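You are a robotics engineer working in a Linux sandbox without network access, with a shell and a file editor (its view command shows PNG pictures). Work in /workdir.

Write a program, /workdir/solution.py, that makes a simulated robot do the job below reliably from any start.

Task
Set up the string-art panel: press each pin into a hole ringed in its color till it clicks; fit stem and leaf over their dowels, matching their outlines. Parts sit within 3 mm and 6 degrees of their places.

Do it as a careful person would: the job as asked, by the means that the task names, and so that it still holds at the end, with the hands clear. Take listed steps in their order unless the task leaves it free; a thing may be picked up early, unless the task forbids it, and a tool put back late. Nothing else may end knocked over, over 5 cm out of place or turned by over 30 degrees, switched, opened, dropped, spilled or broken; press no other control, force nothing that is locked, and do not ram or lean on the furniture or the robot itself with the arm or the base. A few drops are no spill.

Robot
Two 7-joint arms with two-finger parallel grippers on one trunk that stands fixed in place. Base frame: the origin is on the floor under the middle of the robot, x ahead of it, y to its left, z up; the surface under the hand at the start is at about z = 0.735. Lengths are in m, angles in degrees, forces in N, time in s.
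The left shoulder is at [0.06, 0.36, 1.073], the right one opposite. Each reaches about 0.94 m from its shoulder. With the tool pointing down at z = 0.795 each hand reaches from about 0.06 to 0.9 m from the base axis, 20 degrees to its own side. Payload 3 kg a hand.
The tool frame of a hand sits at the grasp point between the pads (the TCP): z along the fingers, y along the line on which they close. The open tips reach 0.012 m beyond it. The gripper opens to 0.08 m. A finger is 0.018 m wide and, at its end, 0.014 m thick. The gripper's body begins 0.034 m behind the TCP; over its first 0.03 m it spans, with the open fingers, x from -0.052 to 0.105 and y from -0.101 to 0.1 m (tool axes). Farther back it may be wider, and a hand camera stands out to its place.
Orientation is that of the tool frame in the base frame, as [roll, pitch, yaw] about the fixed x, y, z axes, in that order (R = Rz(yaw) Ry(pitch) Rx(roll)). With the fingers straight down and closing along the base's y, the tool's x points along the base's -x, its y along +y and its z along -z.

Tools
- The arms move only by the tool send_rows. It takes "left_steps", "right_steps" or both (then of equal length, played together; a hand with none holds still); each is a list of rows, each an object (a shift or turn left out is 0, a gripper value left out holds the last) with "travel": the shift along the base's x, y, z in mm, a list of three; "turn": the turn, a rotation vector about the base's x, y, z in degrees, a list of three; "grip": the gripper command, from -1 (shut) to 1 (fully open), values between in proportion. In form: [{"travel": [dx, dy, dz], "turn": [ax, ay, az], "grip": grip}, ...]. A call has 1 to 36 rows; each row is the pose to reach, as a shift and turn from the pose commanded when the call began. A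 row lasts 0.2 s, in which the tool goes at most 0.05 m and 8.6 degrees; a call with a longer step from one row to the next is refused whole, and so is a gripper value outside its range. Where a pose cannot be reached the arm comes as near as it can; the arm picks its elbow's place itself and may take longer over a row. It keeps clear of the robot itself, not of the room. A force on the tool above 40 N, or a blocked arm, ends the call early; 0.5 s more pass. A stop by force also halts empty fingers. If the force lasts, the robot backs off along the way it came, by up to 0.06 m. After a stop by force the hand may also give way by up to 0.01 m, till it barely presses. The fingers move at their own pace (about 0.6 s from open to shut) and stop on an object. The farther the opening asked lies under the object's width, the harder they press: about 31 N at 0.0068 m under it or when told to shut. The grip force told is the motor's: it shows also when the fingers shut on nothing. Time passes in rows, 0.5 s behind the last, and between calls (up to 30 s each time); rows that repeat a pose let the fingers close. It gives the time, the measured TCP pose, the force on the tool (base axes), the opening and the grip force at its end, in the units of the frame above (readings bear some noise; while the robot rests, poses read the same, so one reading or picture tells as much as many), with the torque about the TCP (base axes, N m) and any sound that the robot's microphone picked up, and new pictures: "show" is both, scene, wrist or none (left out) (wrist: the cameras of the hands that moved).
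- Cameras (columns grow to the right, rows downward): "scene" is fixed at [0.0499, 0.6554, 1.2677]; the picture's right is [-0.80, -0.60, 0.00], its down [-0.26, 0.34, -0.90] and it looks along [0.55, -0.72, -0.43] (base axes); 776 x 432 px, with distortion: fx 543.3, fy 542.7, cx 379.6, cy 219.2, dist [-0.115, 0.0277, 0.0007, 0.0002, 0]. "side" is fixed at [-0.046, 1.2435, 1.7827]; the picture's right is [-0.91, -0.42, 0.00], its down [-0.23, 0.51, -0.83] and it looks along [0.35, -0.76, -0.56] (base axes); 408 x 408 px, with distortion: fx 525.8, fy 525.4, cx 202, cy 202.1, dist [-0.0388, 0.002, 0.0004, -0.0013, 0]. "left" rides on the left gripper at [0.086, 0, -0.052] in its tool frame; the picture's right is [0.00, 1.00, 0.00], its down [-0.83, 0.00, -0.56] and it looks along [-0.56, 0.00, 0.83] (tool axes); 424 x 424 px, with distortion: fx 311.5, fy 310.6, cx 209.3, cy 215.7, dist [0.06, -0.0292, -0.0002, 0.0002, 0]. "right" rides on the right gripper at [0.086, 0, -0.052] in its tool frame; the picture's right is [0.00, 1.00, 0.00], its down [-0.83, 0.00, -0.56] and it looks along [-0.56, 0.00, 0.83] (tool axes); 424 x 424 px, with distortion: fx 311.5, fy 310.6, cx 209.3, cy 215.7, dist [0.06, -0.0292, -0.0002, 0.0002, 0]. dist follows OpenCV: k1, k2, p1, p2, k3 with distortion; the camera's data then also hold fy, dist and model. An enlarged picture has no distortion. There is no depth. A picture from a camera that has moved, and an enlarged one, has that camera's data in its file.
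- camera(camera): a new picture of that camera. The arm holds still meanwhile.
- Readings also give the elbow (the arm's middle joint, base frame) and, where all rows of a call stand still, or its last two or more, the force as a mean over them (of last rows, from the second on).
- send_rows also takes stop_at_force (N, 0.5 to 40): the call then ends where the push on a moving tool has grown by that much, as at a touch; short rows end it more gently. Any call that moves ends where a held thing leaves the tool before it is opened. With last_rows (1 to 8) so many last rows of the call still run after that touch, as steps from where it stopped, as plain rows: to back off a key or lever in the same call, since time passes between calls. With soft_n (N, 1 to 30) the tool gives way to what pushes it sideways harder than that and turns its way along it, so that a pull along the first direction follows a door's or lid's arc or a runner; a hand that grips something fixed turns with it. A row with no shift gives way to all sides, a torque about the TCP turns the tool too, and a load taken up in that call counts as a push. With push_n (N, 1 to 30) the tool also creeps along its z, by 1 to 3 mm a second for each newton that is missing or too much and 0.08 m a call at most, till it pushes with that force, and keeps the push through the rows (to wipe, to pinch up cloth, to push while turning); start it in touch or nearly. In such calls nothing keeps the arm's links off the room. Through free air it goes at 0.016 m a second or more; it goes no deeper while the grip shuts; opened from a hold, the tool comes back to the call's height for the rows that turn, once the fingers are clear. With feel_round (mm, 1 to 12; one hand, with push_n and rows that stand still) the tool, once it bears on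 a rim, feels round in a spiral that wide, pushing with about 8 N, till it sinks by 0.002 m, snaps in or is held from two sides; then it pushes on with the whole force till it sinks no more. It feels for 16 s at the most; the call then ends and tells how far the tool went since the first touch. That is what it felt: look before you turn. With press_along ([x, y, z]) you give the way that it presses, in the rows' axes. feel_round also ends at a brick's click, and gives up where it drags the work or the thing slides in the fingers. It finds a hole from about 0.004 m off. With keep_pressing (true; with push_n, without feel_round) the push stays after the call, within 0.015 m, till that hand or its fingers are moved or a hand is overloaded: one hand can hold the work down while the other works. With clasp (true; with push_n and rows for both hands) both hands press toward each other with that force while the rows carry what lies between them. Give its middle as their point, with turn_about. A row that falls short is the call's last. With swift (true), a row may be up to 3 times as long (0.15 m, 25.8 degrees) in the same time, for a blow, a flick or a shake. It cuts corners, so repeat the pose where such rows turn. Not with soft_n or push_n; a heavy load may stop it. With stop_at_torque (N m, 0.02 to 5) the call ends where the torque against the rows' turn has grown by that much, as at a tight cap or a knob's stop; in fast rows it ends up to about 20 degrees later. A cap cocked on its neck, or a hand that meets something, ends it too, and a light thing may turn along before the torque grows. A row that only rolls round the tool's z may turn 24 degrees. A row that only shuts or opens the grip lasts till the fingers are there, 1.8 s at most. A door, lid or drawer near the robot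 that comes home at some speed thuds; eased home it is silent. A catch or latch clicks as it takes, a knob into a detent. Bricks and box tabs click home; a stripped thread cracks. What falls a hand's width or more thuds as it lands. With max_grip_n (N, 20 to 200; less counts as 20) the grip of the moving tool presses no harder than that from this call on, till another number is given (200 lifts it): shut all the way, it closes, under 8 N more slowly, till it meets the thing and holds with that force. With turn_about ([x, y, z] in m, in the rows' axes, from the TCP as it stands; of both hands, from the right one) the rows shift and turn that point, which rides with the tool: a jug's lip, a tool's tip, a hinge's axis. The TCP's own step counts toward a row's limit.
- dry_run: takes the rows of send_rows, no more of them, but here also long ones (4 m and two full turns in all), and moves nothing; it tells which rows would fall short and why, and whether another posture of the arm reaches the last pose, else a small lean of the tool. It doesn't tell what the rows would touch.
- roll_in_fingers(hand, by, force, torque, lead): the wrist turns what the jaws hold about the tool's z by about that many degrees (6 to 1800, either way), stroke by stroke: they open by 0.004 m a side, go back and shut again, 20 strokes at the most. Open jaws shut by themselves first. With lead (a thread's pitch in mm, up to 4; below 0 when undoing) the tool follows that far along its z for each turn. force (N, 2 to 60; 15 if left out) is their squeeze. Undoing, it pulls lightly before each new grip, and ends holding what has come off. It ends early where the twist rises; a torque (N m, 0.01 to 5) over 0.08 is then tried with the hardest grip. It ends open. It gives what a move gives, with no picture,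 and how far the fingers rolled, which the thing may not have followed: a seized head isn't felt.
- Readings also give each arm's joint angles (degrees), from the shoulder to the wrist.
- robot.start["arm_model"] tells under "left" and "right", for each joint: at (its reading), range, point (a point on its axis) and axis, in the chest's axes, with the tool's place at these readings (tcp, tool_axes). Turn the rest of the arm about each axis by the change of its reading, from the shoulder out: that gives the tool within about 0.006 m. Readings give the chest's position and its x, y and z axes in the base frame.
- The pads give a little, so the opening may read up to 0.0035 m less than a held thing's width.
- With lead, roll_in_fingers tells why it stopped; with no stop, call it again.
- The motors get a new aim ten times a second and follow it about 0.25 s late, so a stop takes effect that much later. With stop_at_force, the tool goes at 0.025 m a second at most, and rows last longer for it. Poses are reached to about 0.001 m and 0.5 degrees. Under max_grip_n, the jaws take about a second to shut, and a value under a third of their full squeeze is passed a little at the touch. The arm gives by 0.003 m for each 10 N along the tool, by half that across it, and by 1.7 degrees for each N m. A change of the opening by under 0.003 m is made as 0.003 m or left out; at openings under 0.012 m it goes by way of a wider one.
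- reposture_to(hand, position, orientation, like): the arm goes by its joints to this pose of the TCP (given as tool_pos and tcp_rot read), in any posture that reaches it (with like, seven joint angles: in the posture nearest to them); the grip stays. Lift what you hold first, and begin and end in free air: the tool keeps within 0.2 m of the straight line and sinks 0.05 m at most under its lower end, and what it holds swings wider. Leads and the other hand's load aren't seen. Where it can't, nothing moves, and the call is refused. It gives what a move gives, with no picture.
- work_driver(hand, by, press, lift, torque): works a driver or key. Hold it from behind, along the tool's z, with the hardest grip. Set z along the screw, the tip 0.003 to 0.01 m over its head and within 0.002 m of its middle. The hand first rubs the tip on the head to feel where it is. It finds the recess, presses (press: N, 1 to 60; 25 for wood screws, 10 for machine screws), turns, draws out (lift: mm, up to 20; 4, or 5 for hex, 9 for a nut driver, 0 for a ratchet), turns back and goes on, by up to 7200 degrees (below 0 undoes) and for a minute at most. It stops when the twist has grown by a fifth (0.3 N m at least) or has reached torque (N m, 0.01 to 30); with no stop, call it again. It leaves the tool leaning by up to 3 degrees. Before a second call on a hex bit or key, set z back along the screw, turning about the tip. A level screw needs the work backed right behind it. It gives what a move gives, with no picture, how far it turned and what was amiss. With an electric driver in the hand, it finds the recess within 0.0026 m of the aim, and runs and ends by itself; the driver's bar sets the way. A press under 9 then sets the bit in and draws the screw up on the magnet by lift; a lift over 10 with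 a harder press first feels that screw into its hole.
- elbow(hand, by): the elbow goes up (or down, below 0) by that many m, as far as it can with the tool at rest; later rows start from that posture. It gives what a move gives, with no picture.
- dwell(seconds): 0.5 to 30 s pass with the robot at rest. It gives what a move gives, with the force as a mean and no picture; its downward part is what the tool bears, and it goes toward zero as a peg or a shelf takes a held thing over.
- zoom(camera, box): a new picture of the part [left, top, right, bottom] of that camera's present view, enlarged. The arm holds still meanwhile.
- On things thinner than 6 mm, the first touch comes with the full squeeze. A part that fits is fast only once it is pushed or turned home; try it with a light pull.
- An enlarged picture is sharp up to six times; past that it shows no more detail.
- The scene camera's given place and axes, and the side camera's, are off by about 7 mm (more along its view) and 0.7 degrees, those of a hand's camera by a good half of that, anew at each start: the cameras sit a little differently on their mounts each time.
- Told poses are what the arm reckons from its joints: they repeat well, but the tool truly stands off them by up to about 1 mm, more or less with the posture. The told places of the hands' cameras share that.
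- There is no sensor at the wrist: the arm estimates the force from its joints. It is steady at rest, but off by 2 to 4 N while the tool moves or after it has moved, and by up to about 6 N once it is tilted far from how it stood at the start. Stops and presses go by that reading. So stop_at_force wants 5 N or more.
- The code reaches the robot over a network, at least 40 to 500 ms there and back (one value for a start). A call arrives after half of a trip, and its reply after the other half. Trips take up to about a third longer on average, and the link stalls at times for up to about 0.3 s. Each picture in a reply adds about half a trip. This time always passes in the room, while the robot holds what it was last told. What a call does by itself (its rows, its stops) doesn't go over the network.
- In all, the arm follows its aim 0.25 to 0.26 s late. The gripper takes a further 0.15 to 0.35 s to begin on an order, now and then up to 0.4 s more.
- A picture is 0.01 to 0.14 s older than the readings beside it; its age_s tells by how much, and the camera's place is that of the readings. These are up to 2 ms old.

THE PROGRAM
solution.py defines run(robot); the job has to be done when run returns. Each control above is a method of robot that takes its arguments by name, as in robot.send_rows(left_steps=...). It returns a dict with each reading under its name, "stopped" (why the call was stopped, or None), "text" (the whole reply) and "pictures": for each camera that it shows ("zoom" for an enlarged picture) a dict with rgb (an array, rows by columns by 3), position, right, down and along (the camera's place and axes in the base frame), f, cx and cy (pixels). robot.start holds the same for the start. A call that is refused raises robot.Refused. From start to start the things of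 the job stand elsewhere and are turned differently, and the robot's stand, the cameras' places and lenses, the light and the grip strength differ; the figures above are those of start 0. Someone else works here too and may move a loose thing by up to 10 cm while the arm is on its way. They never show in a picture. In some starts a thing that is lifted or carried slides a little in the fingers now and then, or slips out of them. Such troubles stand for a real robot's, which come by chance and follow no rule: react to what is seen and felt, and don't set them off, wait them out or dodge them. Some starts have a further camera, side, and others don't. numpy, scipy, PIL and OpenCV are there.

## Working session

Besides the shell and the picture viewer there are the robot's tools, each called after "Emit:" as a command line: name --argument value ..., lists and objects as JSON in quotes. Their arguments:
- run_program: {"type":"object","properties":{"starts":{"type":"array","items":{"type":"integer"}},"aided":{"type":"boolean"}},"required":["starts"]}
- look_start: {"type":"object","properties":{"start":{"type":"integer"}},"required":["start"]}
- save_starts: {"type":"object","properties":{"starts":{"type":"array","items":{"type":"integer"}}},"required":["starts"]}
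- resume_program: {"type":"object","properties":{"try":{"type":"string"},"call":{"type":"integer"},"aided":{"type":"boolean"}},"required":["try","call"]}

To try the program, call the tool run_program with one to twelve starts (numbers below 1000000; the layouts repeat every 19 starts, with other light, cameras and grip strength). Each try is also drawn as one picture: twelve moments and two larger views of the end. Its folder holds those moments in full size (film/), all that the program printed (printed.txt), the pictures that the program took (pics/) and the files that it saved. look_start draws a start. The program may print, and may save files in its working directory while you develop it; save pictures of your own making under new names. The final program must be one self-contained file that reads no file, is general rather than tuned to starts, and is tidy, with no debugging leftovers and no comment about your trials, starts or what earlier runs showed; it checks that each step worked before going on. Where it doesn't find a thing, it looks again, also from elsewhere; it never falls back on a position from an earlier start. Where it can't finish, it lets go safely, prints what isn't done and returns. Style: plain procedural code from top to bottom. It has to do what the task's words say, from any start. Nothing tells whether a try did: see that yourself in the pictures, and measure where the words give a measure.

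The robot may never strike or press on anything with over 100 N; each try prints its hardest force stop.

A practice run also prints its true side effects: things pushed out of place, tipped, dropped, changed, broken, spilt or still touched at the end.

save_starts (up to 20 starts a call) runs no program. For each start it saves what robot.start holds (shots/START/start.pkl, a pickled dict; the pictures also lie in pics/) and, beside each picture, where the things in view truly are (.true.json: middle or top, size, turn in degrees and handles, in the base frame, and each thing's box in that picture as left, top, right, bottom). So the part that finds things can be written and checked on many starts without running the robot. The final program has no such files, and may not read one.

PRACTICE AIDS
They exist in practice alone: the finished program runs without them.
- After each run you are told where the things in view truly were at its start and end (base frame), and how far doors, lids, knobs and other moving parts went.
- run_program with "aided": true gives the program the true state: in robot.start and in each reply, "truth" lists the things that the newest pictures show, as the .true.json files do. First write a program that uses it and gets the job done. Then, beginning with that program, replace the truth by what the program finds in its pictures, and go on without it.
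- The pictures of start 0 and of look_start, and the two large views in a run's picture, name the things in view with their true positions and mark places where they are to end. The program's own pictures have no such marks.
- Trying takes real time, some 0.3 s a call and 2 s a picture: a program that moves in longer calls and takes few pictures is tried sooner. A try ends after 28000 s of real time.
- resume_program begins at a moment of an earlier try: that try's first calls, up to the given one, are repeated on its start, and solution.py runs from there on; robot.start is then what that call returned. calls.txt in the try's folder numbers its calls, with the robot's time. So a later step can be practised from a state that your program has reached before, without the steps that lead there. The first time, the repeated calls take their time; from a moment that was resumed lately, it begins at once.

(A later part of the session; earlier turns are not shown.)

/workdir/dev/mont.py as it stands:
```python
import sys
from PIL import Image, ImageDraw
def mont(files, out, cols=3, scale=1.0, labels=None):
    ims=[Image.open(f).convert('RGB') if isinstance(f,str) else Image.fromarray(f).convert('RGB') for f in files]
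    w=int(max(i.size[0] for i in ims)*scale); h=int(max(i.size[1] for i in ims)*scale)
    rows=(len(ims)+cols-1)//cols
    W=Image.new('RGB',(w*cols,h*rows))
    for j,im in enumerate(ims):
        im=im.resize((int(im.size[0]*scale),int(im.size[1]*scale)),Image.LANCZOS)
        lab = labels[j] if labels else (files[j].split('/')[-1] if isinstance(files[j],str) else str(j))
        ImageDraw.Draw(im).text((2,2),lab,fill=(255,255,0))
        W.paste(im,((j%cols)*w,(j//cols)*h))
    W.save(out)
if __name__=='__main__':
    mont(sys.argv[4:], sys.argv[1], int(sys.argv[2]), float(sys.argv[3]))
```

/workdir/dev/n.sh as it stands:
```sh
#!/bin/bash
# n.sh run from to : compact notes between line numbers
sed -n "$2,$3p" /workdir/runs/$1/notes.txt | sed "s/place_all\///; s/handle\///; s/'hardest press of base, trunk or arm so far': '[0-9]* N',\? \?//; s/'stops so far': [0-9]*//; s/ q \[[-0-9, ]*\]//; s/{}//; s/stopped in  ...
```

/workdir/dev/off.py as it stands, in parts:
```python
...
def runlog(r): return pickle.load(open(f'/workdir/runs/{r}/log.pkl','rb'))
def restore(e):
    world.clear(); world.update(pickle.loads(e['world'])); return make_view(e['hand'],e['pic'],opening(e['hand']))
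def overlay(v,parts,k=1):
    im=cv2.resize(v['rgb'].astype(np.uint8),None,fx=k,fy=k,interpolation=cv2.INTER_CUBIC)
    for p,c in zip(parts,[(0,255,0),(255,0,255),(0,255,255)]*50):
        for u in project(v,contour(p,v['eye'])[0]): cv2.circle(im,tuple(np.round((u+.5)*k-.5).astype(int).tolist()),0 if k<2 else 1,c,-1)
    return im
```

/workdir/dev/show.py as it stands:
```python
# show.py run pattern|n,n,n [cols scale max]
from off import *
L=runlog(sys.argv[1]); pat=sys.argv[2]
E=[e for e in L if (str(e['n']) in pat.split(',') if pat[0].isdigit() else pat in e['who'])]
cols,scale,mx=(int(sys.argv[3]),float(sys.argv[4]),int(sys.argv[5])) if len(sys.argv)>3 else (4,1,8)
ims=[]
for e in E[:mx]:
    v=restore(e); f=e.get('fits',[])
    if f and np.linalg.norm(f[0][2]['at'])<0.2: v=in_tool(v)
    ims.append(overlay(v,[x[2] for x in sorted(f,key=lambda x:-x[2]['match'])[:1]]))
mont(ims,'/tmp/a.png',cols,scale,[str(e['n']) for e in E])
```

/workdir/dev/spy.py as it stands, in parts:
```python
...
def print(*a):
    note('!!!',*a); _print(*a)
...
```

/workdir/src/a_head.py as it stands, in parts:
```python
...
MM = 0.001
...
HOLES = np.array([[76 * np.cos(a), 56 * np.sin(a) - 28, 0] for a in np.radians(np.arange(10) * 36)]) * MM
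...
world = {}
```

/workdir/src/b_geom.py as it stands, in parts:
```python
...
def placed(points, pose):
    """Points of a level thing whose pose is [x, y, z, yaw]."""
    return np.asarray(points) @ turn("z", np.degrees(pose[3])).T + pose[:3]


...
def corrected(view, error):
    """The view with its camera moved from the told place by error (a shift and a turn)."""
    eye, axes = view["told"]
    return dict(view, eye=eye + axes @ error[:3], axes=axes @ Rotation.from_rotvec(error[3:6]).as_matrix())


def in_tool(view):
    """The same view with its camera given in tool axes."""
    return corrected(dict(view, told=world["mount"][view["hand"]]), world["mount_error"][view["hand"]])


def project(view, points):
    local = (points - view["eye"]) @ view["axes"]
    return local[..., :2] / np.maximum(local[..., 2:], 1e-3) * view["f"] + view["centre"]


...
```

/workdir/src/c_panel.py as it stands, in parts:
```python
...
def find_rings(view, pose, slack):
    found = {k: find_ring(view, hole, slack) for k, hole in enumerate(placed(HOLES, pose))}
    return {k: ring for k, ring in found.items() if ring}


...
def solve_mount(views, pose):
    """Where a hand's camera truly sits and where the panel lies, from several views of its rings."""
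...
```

View /tmp/a.png

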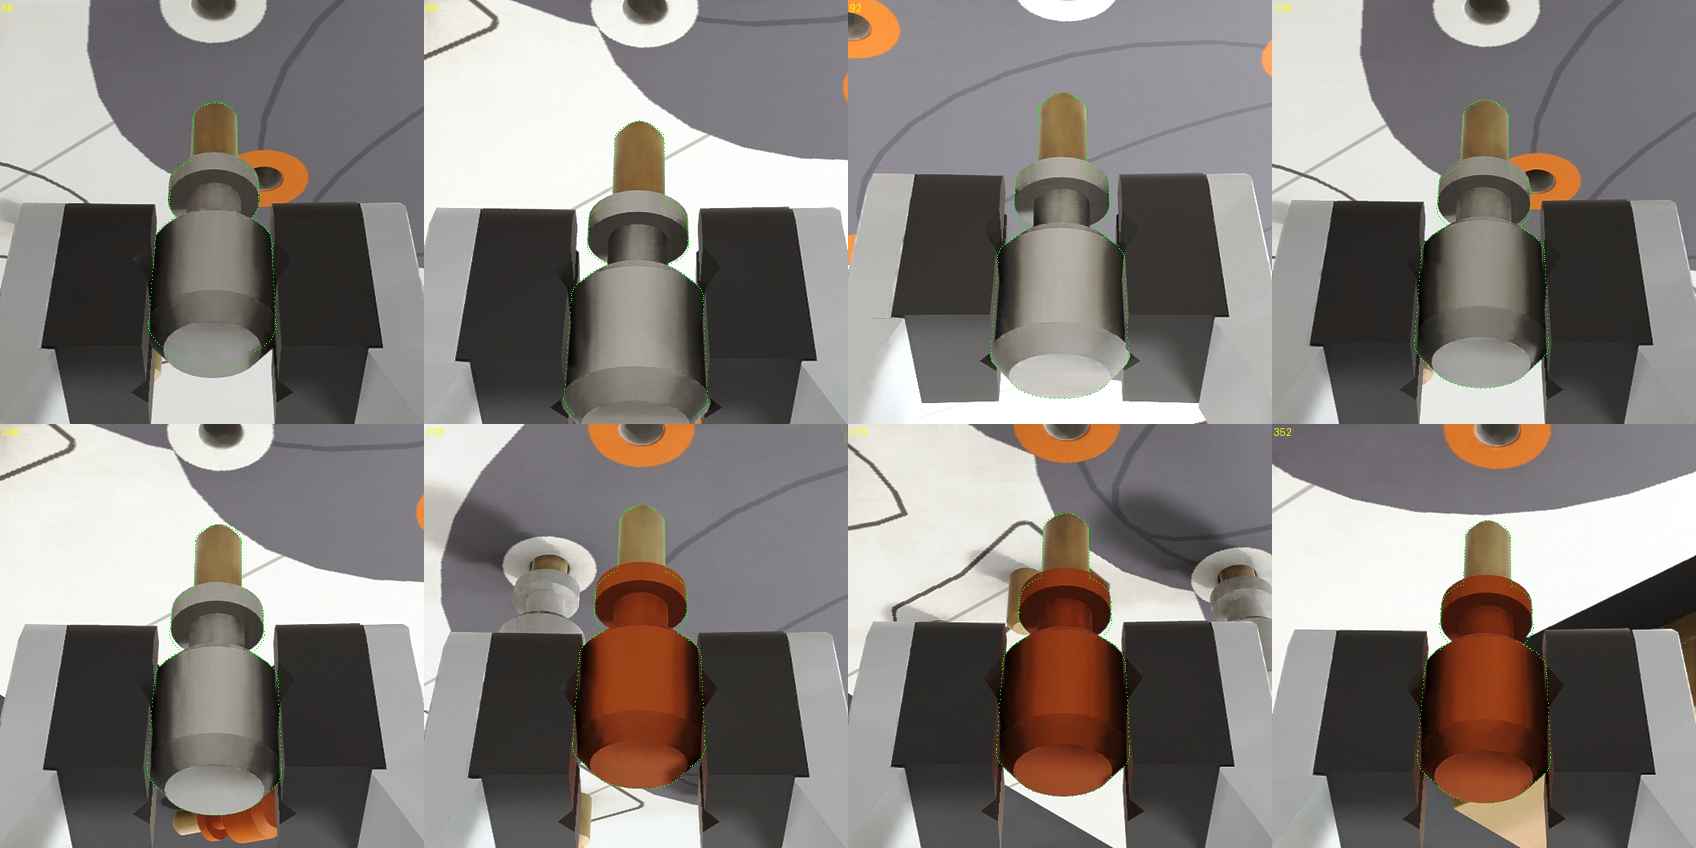

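```bash
cd /workdir; dev/n.sh 010_start13 730 815 150 | grep -v 'travel\|rise'; cd dev; python3 show.py 010_start13 $(grep 'zoom' ../runs/010_start13/notes.txt | grep 'fit_cutout/\(in_hand\|look\)' | cut -d' ' -f1 | paste -sd,) 5 0.8 10
```

```text
599 922.3 pick/set_opening R 2 [0.4862, -0.2699, 0.9053] [40.0, 23.9, 0.1] F [0.0, 0.4, 1.5] w 0.032 0.0 
602 pick/look zoom right [109, 200, 297, 388]
   fit stem [443.1, -307.0, 746.9] ax [-0.991, -0.133, 0.006] d [-0.0, 0.2, -0.1] m 0.89
603 928.3 pick R 3 [0.4423, -0.3065, 0.7483] [7.8, -0.3, -0.1] F [-1.0, -0.2, 1.7] w 0.032 0.1 
604 929.7 pick/set_opening R 2 [0.4423, -0.3065, 0.7483] [7.8, -0.3, -0.1] F [-0.9, -0.3, 1.7] w 0.0184 26.8 
607 fit_cutout/over_the_panel/look zoom right [0, 0, 424, 424]
610 fit_cutout/in_hand/look zoom right [89, 192, 321, 424]
   fit stem [-0.8, -0.1, 1.5] ax [1.0, 0.002, -0.009] d [-0.0, -0.1, 0.0] m 0.81
611 fit_cutout/look zoom right [139, 142, 273, 276]
612 942.2 fit_cutout R 3 [0.6254, -0.1418, 0.7889] [-176.7, -0.8, -0.4] F [-2.0, 0.2, 3.2] w 0.0184 27.0 
613 943.2 fit_cutout R 2 [0.6256, -0.1415, 0.7789] [-176.7, -0.8, -0.4] F [-2.2, 0.0, 3.2] w 0.0184 27.8 
614 944.8 fit_cutout/press_home R 4 [0.6253, -0.1417, 0.773] [-176.7, -0.8, -0.4] F [-2.4, -1.3, 2.5] w 0.0184 26.3 
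615 946.4 fit_cutout/press_home R 5 [0.6254, -0.1416, 0.7663] [-176.7, -0.8, -0.4] F [-2.3, -1.9, 2.3] w 0.0184 26.7 
616 947.4 fit_cutout/press_home R 2 [0.6254, -0.1415, 0.7663] [-176.7, -0.6, -0.3] F [-3.9, -2.3, 5.8] w 0.0184 26.9 
617 948.4 fit_cutout/press_home R 2 [0.6255, -0.1415, 0.7662] [-176.7, -0.6, -0.2] F [-5.8, -2.8, 10.6] w 0.0184 27.2 
618 949.4 fit_cutout/press_home R 2 [0.6257, -0.1414, 0.7662] [-176.7, -0.5, -0.2] F [-7.0, -3.5, 14.6] w 0.0184 26.7 
619 950.6 fit_cutout/press_home R 3 [0.6247, -0.1416, 0.7665] [-176.7, -0.8, -0.4] F [-2.8, -1.5, 2.6] w 0.0184 27.1 
620 952.1 fit_cutout/set_opening R 2 [0.6255, -0.1416, 0.7665] [-176.7, -0.8, -0.4] F [-2.7, -1.1, 1.9] w 0.0264 0.1 
621 953.3 fit_cutout R 3 [0.6249, -0.1417, 0.8122] [-176.7, -0.8, -0.4] F [-2.3, -0.3, 0.8] w 0.0264 0.0 
622 fit_cutout/look zoom right [121, 179, 291, 349]
   fit stem [625.0, -141.6, 764.5] ax [0.998, 0.054, 0.008] d [0.4, 0.7, -0.5] m 0.88
626 inspect/look zoom right [126, 85, 284, 243]
   fit leaf [506.0, -421.7, 747.0] ax [0.66, 0.751, -0.007] d [0.0, 1.1, -0.0] m 1.00
627 962.3 pick/set_opening R 2 [0.549, -0.3842, 0.9053] [40.0, 23.9, -0.2] F [-1.3, 0.6, 1.7] w 0.0392 0.1 
630 pick/look zoom right [109, 198, 297, 386]
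   fit leaf [506.0, -421.6, 746.8] ax [0.655, 0.756, -0.005] d [0.0, 0.1, -0.1] m 0.91
631 967.6 pick R 3 [0.5059, -0.421, 0.7487] [48.7, -0.2, -0.0] F [-0.7, -0.5, 2.4] w 0.0392 0.0 
632 969.0 pick/set_opening R 2 [0.5059, -0.421, 0.7487] [48.7, -0.2, -0.0] F [-0.7, -0.5, 2.4] w 0.0268 27.2 
635 fit_cutout/over_the_panel/look zoom right [0, 0, 424, 424]
638 fit_cutout/in_hand/look zoom right [89, 192, 321, 424]
   fit leaf [-0.2, -0.0, 2.3] ax [-1.0, 0.003, -0.001] d [-0.7, -0.0, 0.5] m 0.94
639 fit_cutout/look zoom right [139, 143, 271, 275]
640 981.9 fit_cutout R 3 [0.6288, -0.1915, 0.7903] [-64.6, 0.0, -0.0] F [-0.5, 0.0, 2.0] w 0.0268 27.0 
641 983.0 fit_cutout R 2 [0.629, -0.1915, 0.7799] [-64.6, 0.0, -0.0] F [-1.3, 1.1, 2.0] w 0.0268 27.2 
642 984.4 fit_cutout/press_home R 4 [0.6294, -0.1922, 0.7756] [-64.6, -0.1, -0.0] F [-0.3, -0.6, 4.3] w 0.0268 27.0 
!!! not on
645 fit_cutout/over_the_panel/look zoom right [0, 0, 424, 424]
648 fit_cutout/in_hand/look zoom right [90, 194, 320, 424]
   fit leaf [4.9, -0.1, 2.6] ax [-1.0, 0.017, -0.016] d [5.1, -0.0, 0.2] m 0.92
649 fit_cutout/look zoom right [139, 144, 271, 276]
650 997.8 fit_cutout R 3 [0.6315, -0.1964, 0.7898] [-65.6, 0.7, -0.0] F [-0.9, -0.2, 1.0] w 0.0268 27.4 
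651 998.8 fit_cutout R 2 [0.6313, -0.1962, 0.7801] [-65.5, 0.7, -0.0] F [-1.8, -0.1, 1.6] w 0.0268 26.8 
652 1000.2 fit_cutout/press_home R 4 [0.6312, -0.1959, 0.7767] [-65.5, 0.7, -0.1] F [-3.0, -0.3, 6.0] w 0.0268 26.9 
!!! not on
655 fit_cutout/over_the_panel/look zoom right [0, 0, 424, 424]
658 fit_cutout/in_hand/look zoom right [86, 186, 324, 424]
   fit leaf [5.0, -0.0, 2.5] ax [-1.0, 0.018, -0.016] d [0.1, 0.1, -0.1] m 0.90
659 fit_cutout/look zoom right [138, 136, 272, 270]
660 1013.5 fit_cutout R 3 [0.6313, -0.1962, 0.7903] [-65.7, 0.8, -0.2] F [-1.1, 0.3, 1.5] w 0.0268 26.4 
661 1014.6 fit_cutout R 2 [0.6313, -0.196, 0.78] [-65.7, 0.8, -0.1] F [-2.3, -0.2, 1.0] w 0.0268 27.5 
662 1016.0 fit_cutout/press_home R 4 [0.6316, -0.1969, 0.7749] [-65.7, 0.8, -0.2] F [-1.7, -0.6, 1.6] w 0.0268 27.8 
663 1017.6 fit_cutout/press_home R 5 [0.6314, -0.196, 0.7671] [-65.7, 0.8, -0.2] F [-2.2, 0.6, 1.0] w 0.0268 27.2 
664 1018.6 fit_cutout/press_home R 2 [0.6315, -0.1959, 0.7667] [-65.7, 0.8, -0.1] F [-2.9, 0.7, 4.9] w 0.0268 27.2 
665 1019.6 fit_cutout/press_home R 2 [0.6315, -0.1959, 0.7667] [-65.7, 0.8, -0.1] F [-3.9, 0.6, 8.3] w 0.0268 27.0 
666 1020.6 fit_cutout/press_home R 2 [0.6316, -0.1959, 0.7667] [-65.7, 0.8, -0.1] F [-5.8, 0.5, 12.8] w 0.0268 27.3 
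667 1021.6 fit_cutout/press_home R 2 [0.6318, -0.196, 0.7664] [-65.7, 0.9, -0.1] F [-7.1, 0.3, 16.7] w 0.0268 27.0 
668 1023.0 fit_cutout/press_home R 4 [0.6313, -0.1961, 0.7674] [-65.7, 0.8, -0.2] F [-1.7, 0.7, 1.0] w 0.0268 27.2 
669 1024.5 fit_cutout/set_opening R 2 [0.6314, -0.1961, 0.7674] [-65.7, 0.8, -0.2] F [-1.8, 1.0, 1.1] w 0.0348 0.1 
670 1025.7 fit_cutout R 3 [0.6311, -0.1964, 0.8135] [-65.7, 0.8, -0.2] F [-1.3, 0.4, 1.0] w 0.0348 0.2 
671 fit_cutout/look zoom right [121, 170, 291, 340]
   fit leaf [629.2, -191.8, 764.3] ax [0.426, -0.905, -0.005] d [-0.3, 0.6, -0.7] m 0.84
```

View /tmp/a.png

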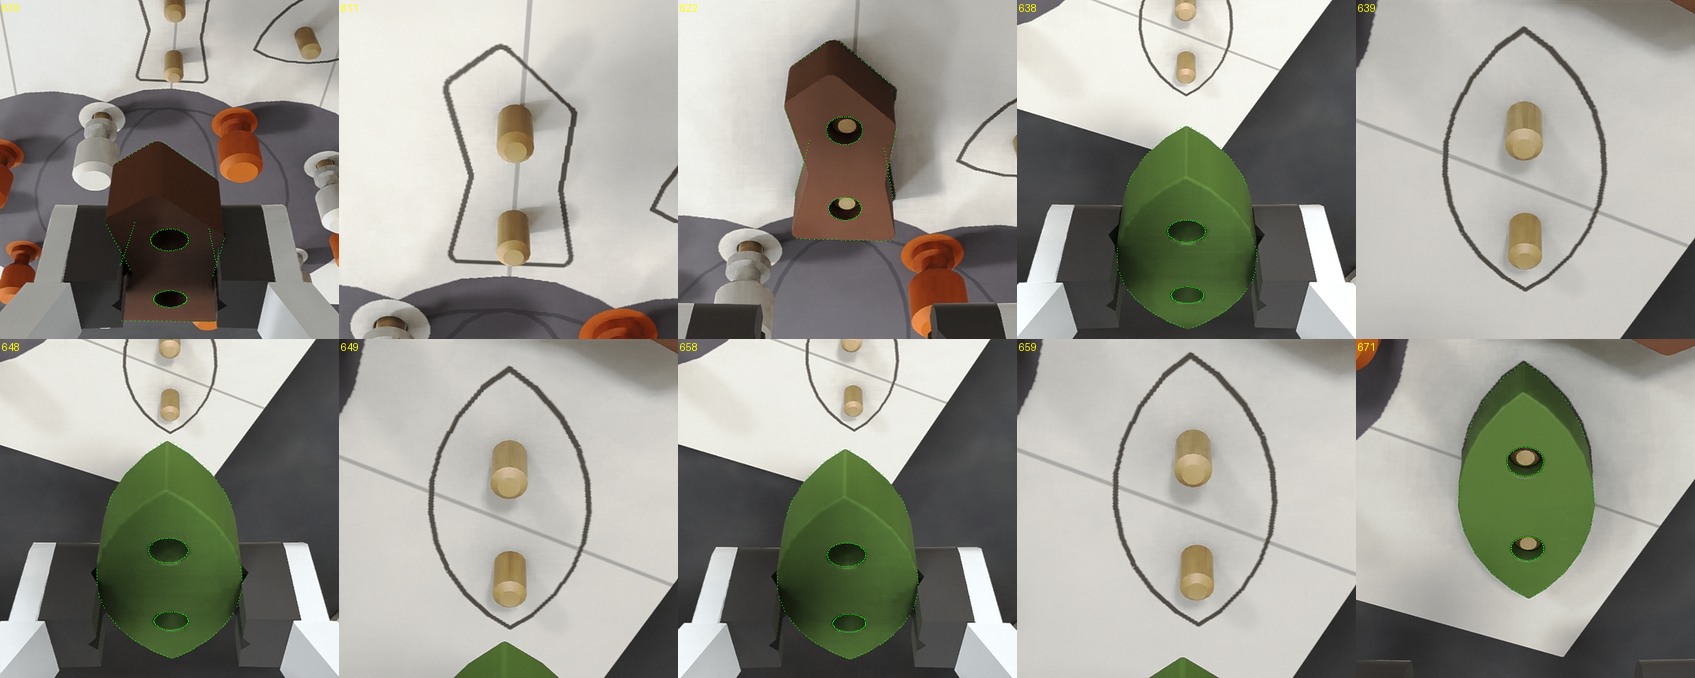

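```bash
cd /workdir/dev; cat > t10.py <<'EOF'
from off import *
L=runlog('010_start13')
E=[e for e in L if 'calibrate' in e['who'] and e['hand']=='right']
V_=[restore(e) for e in E]; err,pose=solve_mount(V_,world['panel']); print(err*1000,pose)
def pnp(v,pose):
    R=find_rings(v,pose,5*MM); ks=list(R); px=np.array([R[k]['pixel'] for k in ks])
    if len(ks)<4: return None
    f=least_squares(lambda q:(project(v,placed(HOLES[ks],q))-px).ravel(),pose,x_scale=0.002,loss='soft_l1',f_scale=.3)
    return len(ks),(f.x[:3]*1000).round(2),np.abs(f.fun).mean().round(2)
for v in V_: print(pnp(corrected(v,err),pose))
for e in [e for e in L if 'over_the_panel' in e['who']][:4]:
    v=restore(e); print(e['n'],pnp(v,world['panel']))
ims=[]
for e in [e for e in L if e['who'].endswith('handle/in_hand/look') or 'regrasp/in_hand' in e['who']][:24:3]:
    v=in_tool(restore(e)); ims.append(overlay(v,[e['fits'][0][2]]))
mont(ims,'/tmp/a.png',4,1)
EOF
python3 t10.py;  grep -A1 'handle/in_hand\|insert_pin/in_hand' ../runs/010_start13/notes.txt | grep fit
```

```text
[ 0.5686 -5.2522  2.1629 -0.3612  3.838  -0.1304] [ 0.5681 -0.1402  0.7524  4.7104]
(10, array([ 568.07, -140.2 ,  752.74]), np.float64(0.04))
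(10, array([ 568.08, -140.13,  752.43]), np.float64(0.04))
(10, array([ 568.09, -140.17,  752.37]), np.float64(0.06))
(10, array([ 568.07, -140.1 ,  752.28]), np.float64(0.05))
63 (10, array([ 568.15, -140.28,  752.45]), np.float64(0.03))
80 (10, array([ 568.15, -140.53,  752.71]), np.float64(0.03))
89 (10, array([ 568.05, -140.6 ,  752.43]), np.float64(0.04))
126 (10, array([ 567.41, -140.77,  752.55]), np.float64(0.54))
   fit white [1.2, -0.0, 4.9] ax [-0.976, -0.003, 0.217] d [1.0, -0.0, -1.0] m 0.79
   fit white [-1.3, -0.1, 5.5] ax [-0.028, 0.001, 1.0] d [-1.4, 0.1, 1.6] m 0.59
   fit white [-4.2, -0.1, 8.9] ax [-0.031, 0.004, 1.0] d [0.1, 0.0, 1.0] m 0.32
   fit white [-0.9, -0.1, -0.1] ax [0.068, 0.005, 0.998] d [1.9, 0.0, -1.3] m 0.66
   fit white [1.0, -0.0, 5.6] ax [-0.976, -0.005, 0.217] d [1.0, -0.0, -0.9] m 0.80
   fit white [-1.1, -0.1, 4.0] ax [0.027, 0.011, 1.0] d [-1.4, -0.2, 0.4] m 0.65
   fit white [-1.0, -0.1, 6.1] ax [0.982, 0.002, 0.188] d [-1.2, -0.1, 0.3] m 0.77
   fit orange [-1.0, -0.1, 5.4] ax [0.985, 0.003, 0.174] d [-1.1, -0.1, -0.2] m 0.74
   fit orange [-0.3, -0.1, 5.7] ax [-1.0, 0.005, 0.009] d [-0.1, -0.1, 0.2] m 0.82
   fit white [-2.7, -0.1, 6.2] ax [-0.983, 0.005, 0.182] d [-2.6, -0.1, 0.3] m 0.77
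   fit white [-1.0, -0.1, 3.7] ax [0.035, 0.01, 0.999] d [-1.4, 0.3, 0.2] m 0.73
   fit orange [-1.2, -0.1, 6.1] ax [0.985, 0.002, 0.174] d [-0.8, -0.1, 0.4] m 0.79
   fit orange [0.5, -0.1, 6.4] ax [0.07, 0.008, 0.998] d [-0.3, 0.1, 2.0] m 0.65
   fit orange [0.7, -0.1, 5.6] ax [-0.982, 0.002, 0.187] d [1.1, -0.1, -0.9] m 0.76
   fit orange [-0.5, -0.1, 5.0] ax [0.022, 0.006, 1.0] d [-0.7, 0.3, 1.9] m 0.71
   fit orange [1.3, -0.1, 5.3] ax [-0.983, -0.001, 0.184] d [1.4, -0.1, -1.0] m 0.80
   fit orange [-0.5, -0.1, 5.2] ax [0.016, 0.01, 1.0] d [-1.3, -0.1, 1.4] m 0.69
   fit white [1.8, -0.0, 5.2] ax [-0.989, -0.018, 0.15] d [0.9, -0.0, -0.9] m 0.79
   fit white [-1.1, -0.3, 4.5] ax [0.061, 0.013, 0.998] d [-1.6, -0.0, 1.1] m 0.59
   fit white [-1.6, -0.1, 7.1] ax [-0.038, 0.005, 0.999] d [-0.3, 0.0, 0.1] m 0.64
   fit white [-1.1, -0.1, 6.3] ax [0.986, 0.001, 0.168] d [-1.1, -0.1, 0.2] m 0.73
   fit white [-0.3, -0.1, 7.8] ax [0.064, 0.004, 0.998] d [-1.0, 0.4, 3.6] m 0.70
   fit orange [-0.6, -0.1, 6.0] ax [0.986, 0.002, 0.168] d [-1.1, -0.1, -0.2] m 0.76
   fit orange [0.1, -0.1, 7.2] ax [0.07, 0.004, 0.998] d [-0.6, -0.1, 2.2] m 0.62
   fit orange [0.7, -0.1, 5.8] ax [1.0, 0.008, -0.001] d [-0.3, -0.1, 0.3] m 0.80
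   fit orange [0.0, -0.1, 6.7] ax [0.053, 0.008, 0.999] d [-0.7, 0.2, 1.8] m 0.64
```

View /tmp/a.png

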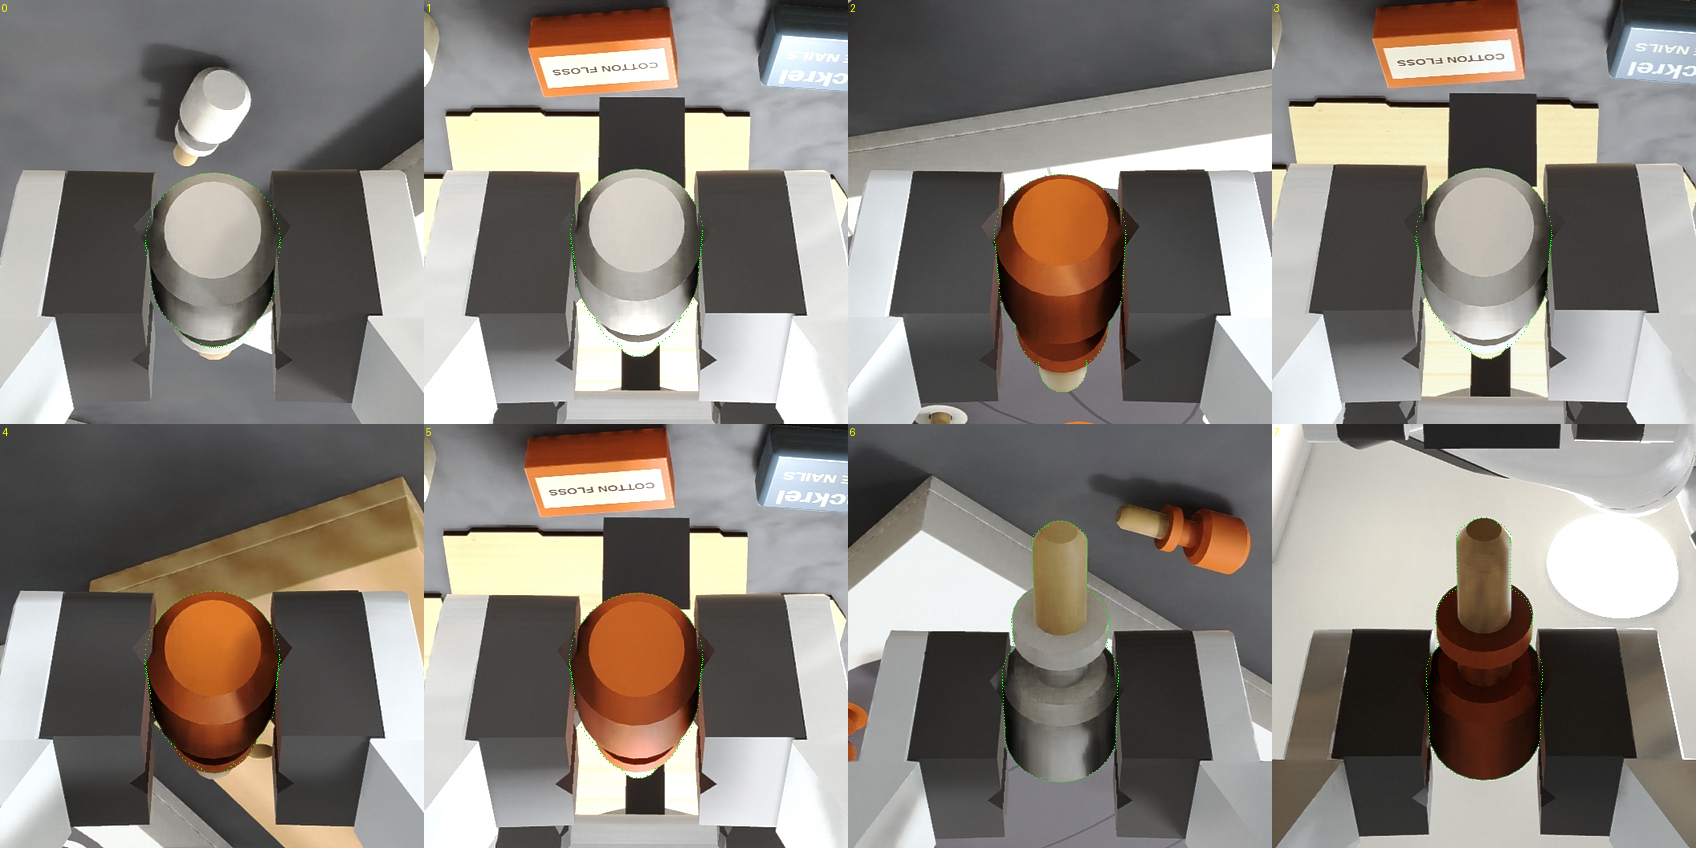

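```bash
cd /workdir && wc -l src/*.py && cat src/a_head.py src/b_geom.py
```

```text
   73 src/a_head.py
  116 src/b_geom.py
  104 src/c_panel.py
  225 src/d_parts.py
  179 src/e_room.py
  151 src/f_motion.py
  129 src/g_survey.py
  122 src/h_handle.py
  173 src/i_place.py
 1272 total
"""Set up the string-art panel: ten pins into their ringed holes, then stem and leaf.

Pins lie on their sides, so the right hand picks each one up by the head, lets the left
hand hold it by the shank, takes the head again from behind and presses it in.
Lengths are in metres; the angles of poses are in radians, those of hands in degrees.
"""
import functools
import itertools

import cv2
import numpy as np
from scipy import ndimage
from scipy.optimize import least_squares
from scipy.spatial.transform import Rotation

MM = 0.001
UP = np.array([0.0, 0.0, 1.0])

# The hand, in tool axes.
EYE = np.array([0.086, 0.0, -0.052])
GAZE = np.array([-0.562, 0.0, 0.827])
FINGER_TIP = 12 * MM
WIDE_OPEN = 80 * MM
FINGER_HALF_WIDTH, FINGER_THICK = 9.5 * MM, 15 * MM
HAND_BOXES = (([-22, -105, -100], [22, 105, -34]), ([-53, -18, -85], [0, 18, -44]),
              ([20, -14, -90], [98, 14, -45]), ([98, -14, -90], [111, 14, -58]), ([-55, -55, -270], [55, 55, -100]))
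SIDE = {"left": 1, "right": -1}
SHOULDER = np.array([0.06, 0.36, 1.073])
WRIST_BACK, WRIST_OFFSET, WRIST_REACH = 0.207, 0.088, 0.70

# Where the hands wait, and from where they look over the table: position and (yaw, pitch, roll).
REST = {"left": ([0.48, 0.42, 0.95], [-90, -90, 0]), "right": ([0.45, -0.47, 1.0], [0, 0, 0])}
LOOKOUTS = {hand: [([x, y, 1.03], [0, pitch, 0]) for x, y, pitch in
                   ((0.46, outer, 34), (0.66, outer, 15), (0.66, inner, 15), (0.46, inner, 34))]
            for hand, outer, inner in (("left", 0.195, 0.02), ("right", -0.33, -0.155))}

# The table, and heights above it.
TABLE_HEIGHT = 0.735
CHART_LOW, CHART_HIGH = np.array([0.15, -0.65]), np.array([1.0, 0.5])
CLUTTER_HEIGHT, POST_HEIGHT, TRAVEL_HEIGHT, HANDOVER_HEIGHT = 0.023, 0.042, 0.09, 0.19
LEAFLET_SLOPE, LEAFLET_HEIGHT = 2.1, 0.28

# The panel, in its own axes: y runs from the pumpkin to the stem.
PANEL_HALF = 105 * MM
PANEL_THICK = 18 * MM
RING_RADIUS = 8 * MM
HOLES = np.array([[76 * np.cos(a), 56 * np.sin(a) - 28, 0] for a in np.radians(np.arange(10) * 36)]) * MM
DOWELS = {"stem": np.array([[0, 54, 0], [-1, 76, 0]]) * MM, "leaf": np.array([[39.5, 65, 0], [60.4, 74.6, 0]]) * MM}
DOWEL_HEIGHT = 10 * MM

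# A pin, in its own axes: z runs from the middle of its head to its tip. Rows of (z, radius).
PIN_PROFILE = np.array([[-6.5, 4.8], [-4.4, 7], [5.5, 7], [6.5, 6], [6.51, 3.3], [11.5, 3.3], [11.51, 5.6],
                        [14, 5.6], [14.01, 3], [25.2, 3], [26.5, 1.8]]) * MM
PIN_TOP, PIN_COLLAR, PIN_TIP = -6.5 * MM, 14 * MM, 26.5 * MM
PIN_DROOP = 9.0
PIN_COLOURS = ("orange", "white")
PIN_SEAT = np.array([0, 0, 4 * MM])
HOLDER_THICK = 20 * MM

# The cutouts' top faces, in their own axes: x runs from one hole to the other.
LEAF_EDGE = [[33.6 * np.sin(a), 33.6 * np.cos(a) - 19.6] for a in np.radians(np.linspace(54.3, -54.3, 9))[:-1]]
OUTLINES = {"leaf": np.vstack([LEAF_EDGE, -np.array(LEAF_EDGE)]) * MM,
            "stem": np.array([[-20.6, 12.4], [-21.6, -11.6], [-2.9, -8.5], [12.8, -10.2], [24.9, 2.1],
                              [17.3, 11.5], [-0.5, 7.5]]) * MM}
HOLE_OFFSET = {"leaf": 11.6 * MM, "stem": 11.0 * MM}
CUTOUT_THICK = 12 * MM
CUTOUT_BORE = 3.5 * MM
SEARCH_TURNS = np.radians(np.arange(0, 360, 6))

# What has been measured so far in this run.
world = {}


# ---------------------------------------------------------------- geometry

def first_of(options):
    return next((option for option in options if option is not None), None)


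def turn(axis, degrees):
    return Rotation.from_euler(axis, degrees, degrees=True).as_matrix()


def unit(vector):
    vector = np.asarray(vector, float)
    return vector / (np.linalg.norm(vector, axis=-1, keepdims=True) + 1e-12)


def heading(angle):
    return np.array([np.cos(angle), np.sin(angle), 0.0])


def placed(points, pose):
    """Points of a level thing whose pose is [x, y, z, yaw]."""
    return np.asarray(points) @ turn("z", np.degrees(pose[3])).T + pose[:3]


def hand_axes(yaw=0.0, pitch=0.0, roll=0.0):
    """Tool axes with the fingers down; pitch raises the camera's side."""
    return turn("z", yaw) @ np.diag([-1.0, 1.0, -1.0]) @ turn("x", roll) @ turn("y", pitch)


def box_points(low, high, step):
    """Points on the faces of a box."""
    ticks = [np.linspace(a, b, int(np.ceil((b - a) / step)) + 1) for a, b in zip(low, high)]
    points = np.stack(np.meshgrid(*ticks, indexing="ij"), -1).reshape(-1, 3)
    return points[(np.isclose(points, low) | np.isclose(points, high)).any(1)]


# ---------------------------------------------------------------- pictures

def make_view(hand, picture, opening):
    told = np.column_stack([picture["right"], picture["down"], picture["along"]])
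    view = {"hand": hand, "rgb": picture["rgb"].astype(np.float32), "f": picture["f"], "opening": opening,
            "centre": np.array([picture["cx"], picture["cy"]]),
            "told": (np.array(picture["position"]), Rotation.from_matrix(told).as_matrix())}
    return corrected(view, world["mount_error"][hand])


def corrected(view, error):
    """The view with its camera moved from the told place by error (a shift and a turn)."""
    eye, axes = view["told"]
    return dict(view, eye=eye + axes @ error[:3], axes=axes @ Rotation.from_rotvec(error[3:6]).as_matrix())


def in_tool(view):
    """The same view with its camera given in tool axes."""
    return corrected(dict(view, told=world["mount"][view["hand"]]), world["mount_error"][view["hand"]])


def project(view, points):
    local = (points - view["eye"]) @ view["axes"]
    return local[..., :2] / np.maximum(local[..., 2:], 1e-3) * view["f"] + view["centre"]


def ground_points(view, z):
    """Where the ray of each pixel meets a level plane."""
    rows, columns = np.indices(view["rgb"].shape[:2])
    rays = np.dstack([columns - view["centre"][0], rows - view["centre"][1], np.full(rows.shape, view["f"])])
    rays = rays @ view["axes"].T
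    return view["eye"] + rays * (z - view["eye"][2]) / np.minimum(rays[..., 2:], -1)


def unhidden(view):
    """Mask of the pixels that the fingers leave free."""
    mask = np.ones(view["rgb"].shape[:2], np.uint8)
    half = view["opening"] / 2
    for low, high in (([-14, -4, -8], [14, 19, 16]), ([-15, -2, -34], [15, 31, -6])):
        corners = box_points(low, high, 100) * MM + [0, half, 0]
        for side in (1, -1):
            pixels = project(in_tool(view), corners * [1, side, 1])
            cv2.fillConvexPoly(mask, cv2.convexHull(np.clip(pixels, -9000, 9000).astype(np.int32)), 0)
    return mask


def make_grid(low, high, z, cell):
    """Level grid of points; its first index runs along x."""
    xs, ys = (np.arange(a, b + cell / 2, cell) for a, b in zip(low[:2], high[:2]))
    x, y = np.meshgrid(xs, ys, indexing="ij")
    return np.stack([x, y, np.full_like(x, z)], -1)


def sampled(image, pixels):
    pixels = pixels.astype(np.float32)
    return cv2.remap(image, pixels[..., 0], pixels[..., 1], cv2.INTER_LINEAR)


def overhead(views, grid, layer):
    """A layer of the views laid out on the grid, each cell from the steepest view of it."""
    best = np.zeros(grid.shape[:2])
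    result = np.zeros(grid.shape[:2] + views[0][layer].shape[2:], np.float32)
    for view in views:
        pixels = project(view, grid)
        steep = unit(view["eye"] - grid)[..., 2] * (sampled(unhidden(view).astype(np.float32), pixels) > 0.99)
        better = steep > best
        result[better] = sampled(view[layer], pixels)[better]
        best = np.maximum(best, steep)
    return result, best > 0


def turned_stencils(paint, reach, cell, angles):
    """paint(x, y) sampled on a square grid, once for each turn of the thing."""
    ticks = np.arange(-round(reach / cell), round(reach / cell) + 1) * cell
    x, y = np.meshgrid(ticks, ticks, indexing="ij")
    for angle in angles:
        c, s = np.cos(angle), np.sin(angle)
        yield angle, np.asarray(paint(x * c + y * s, y * c - x * s), np.float32)
```

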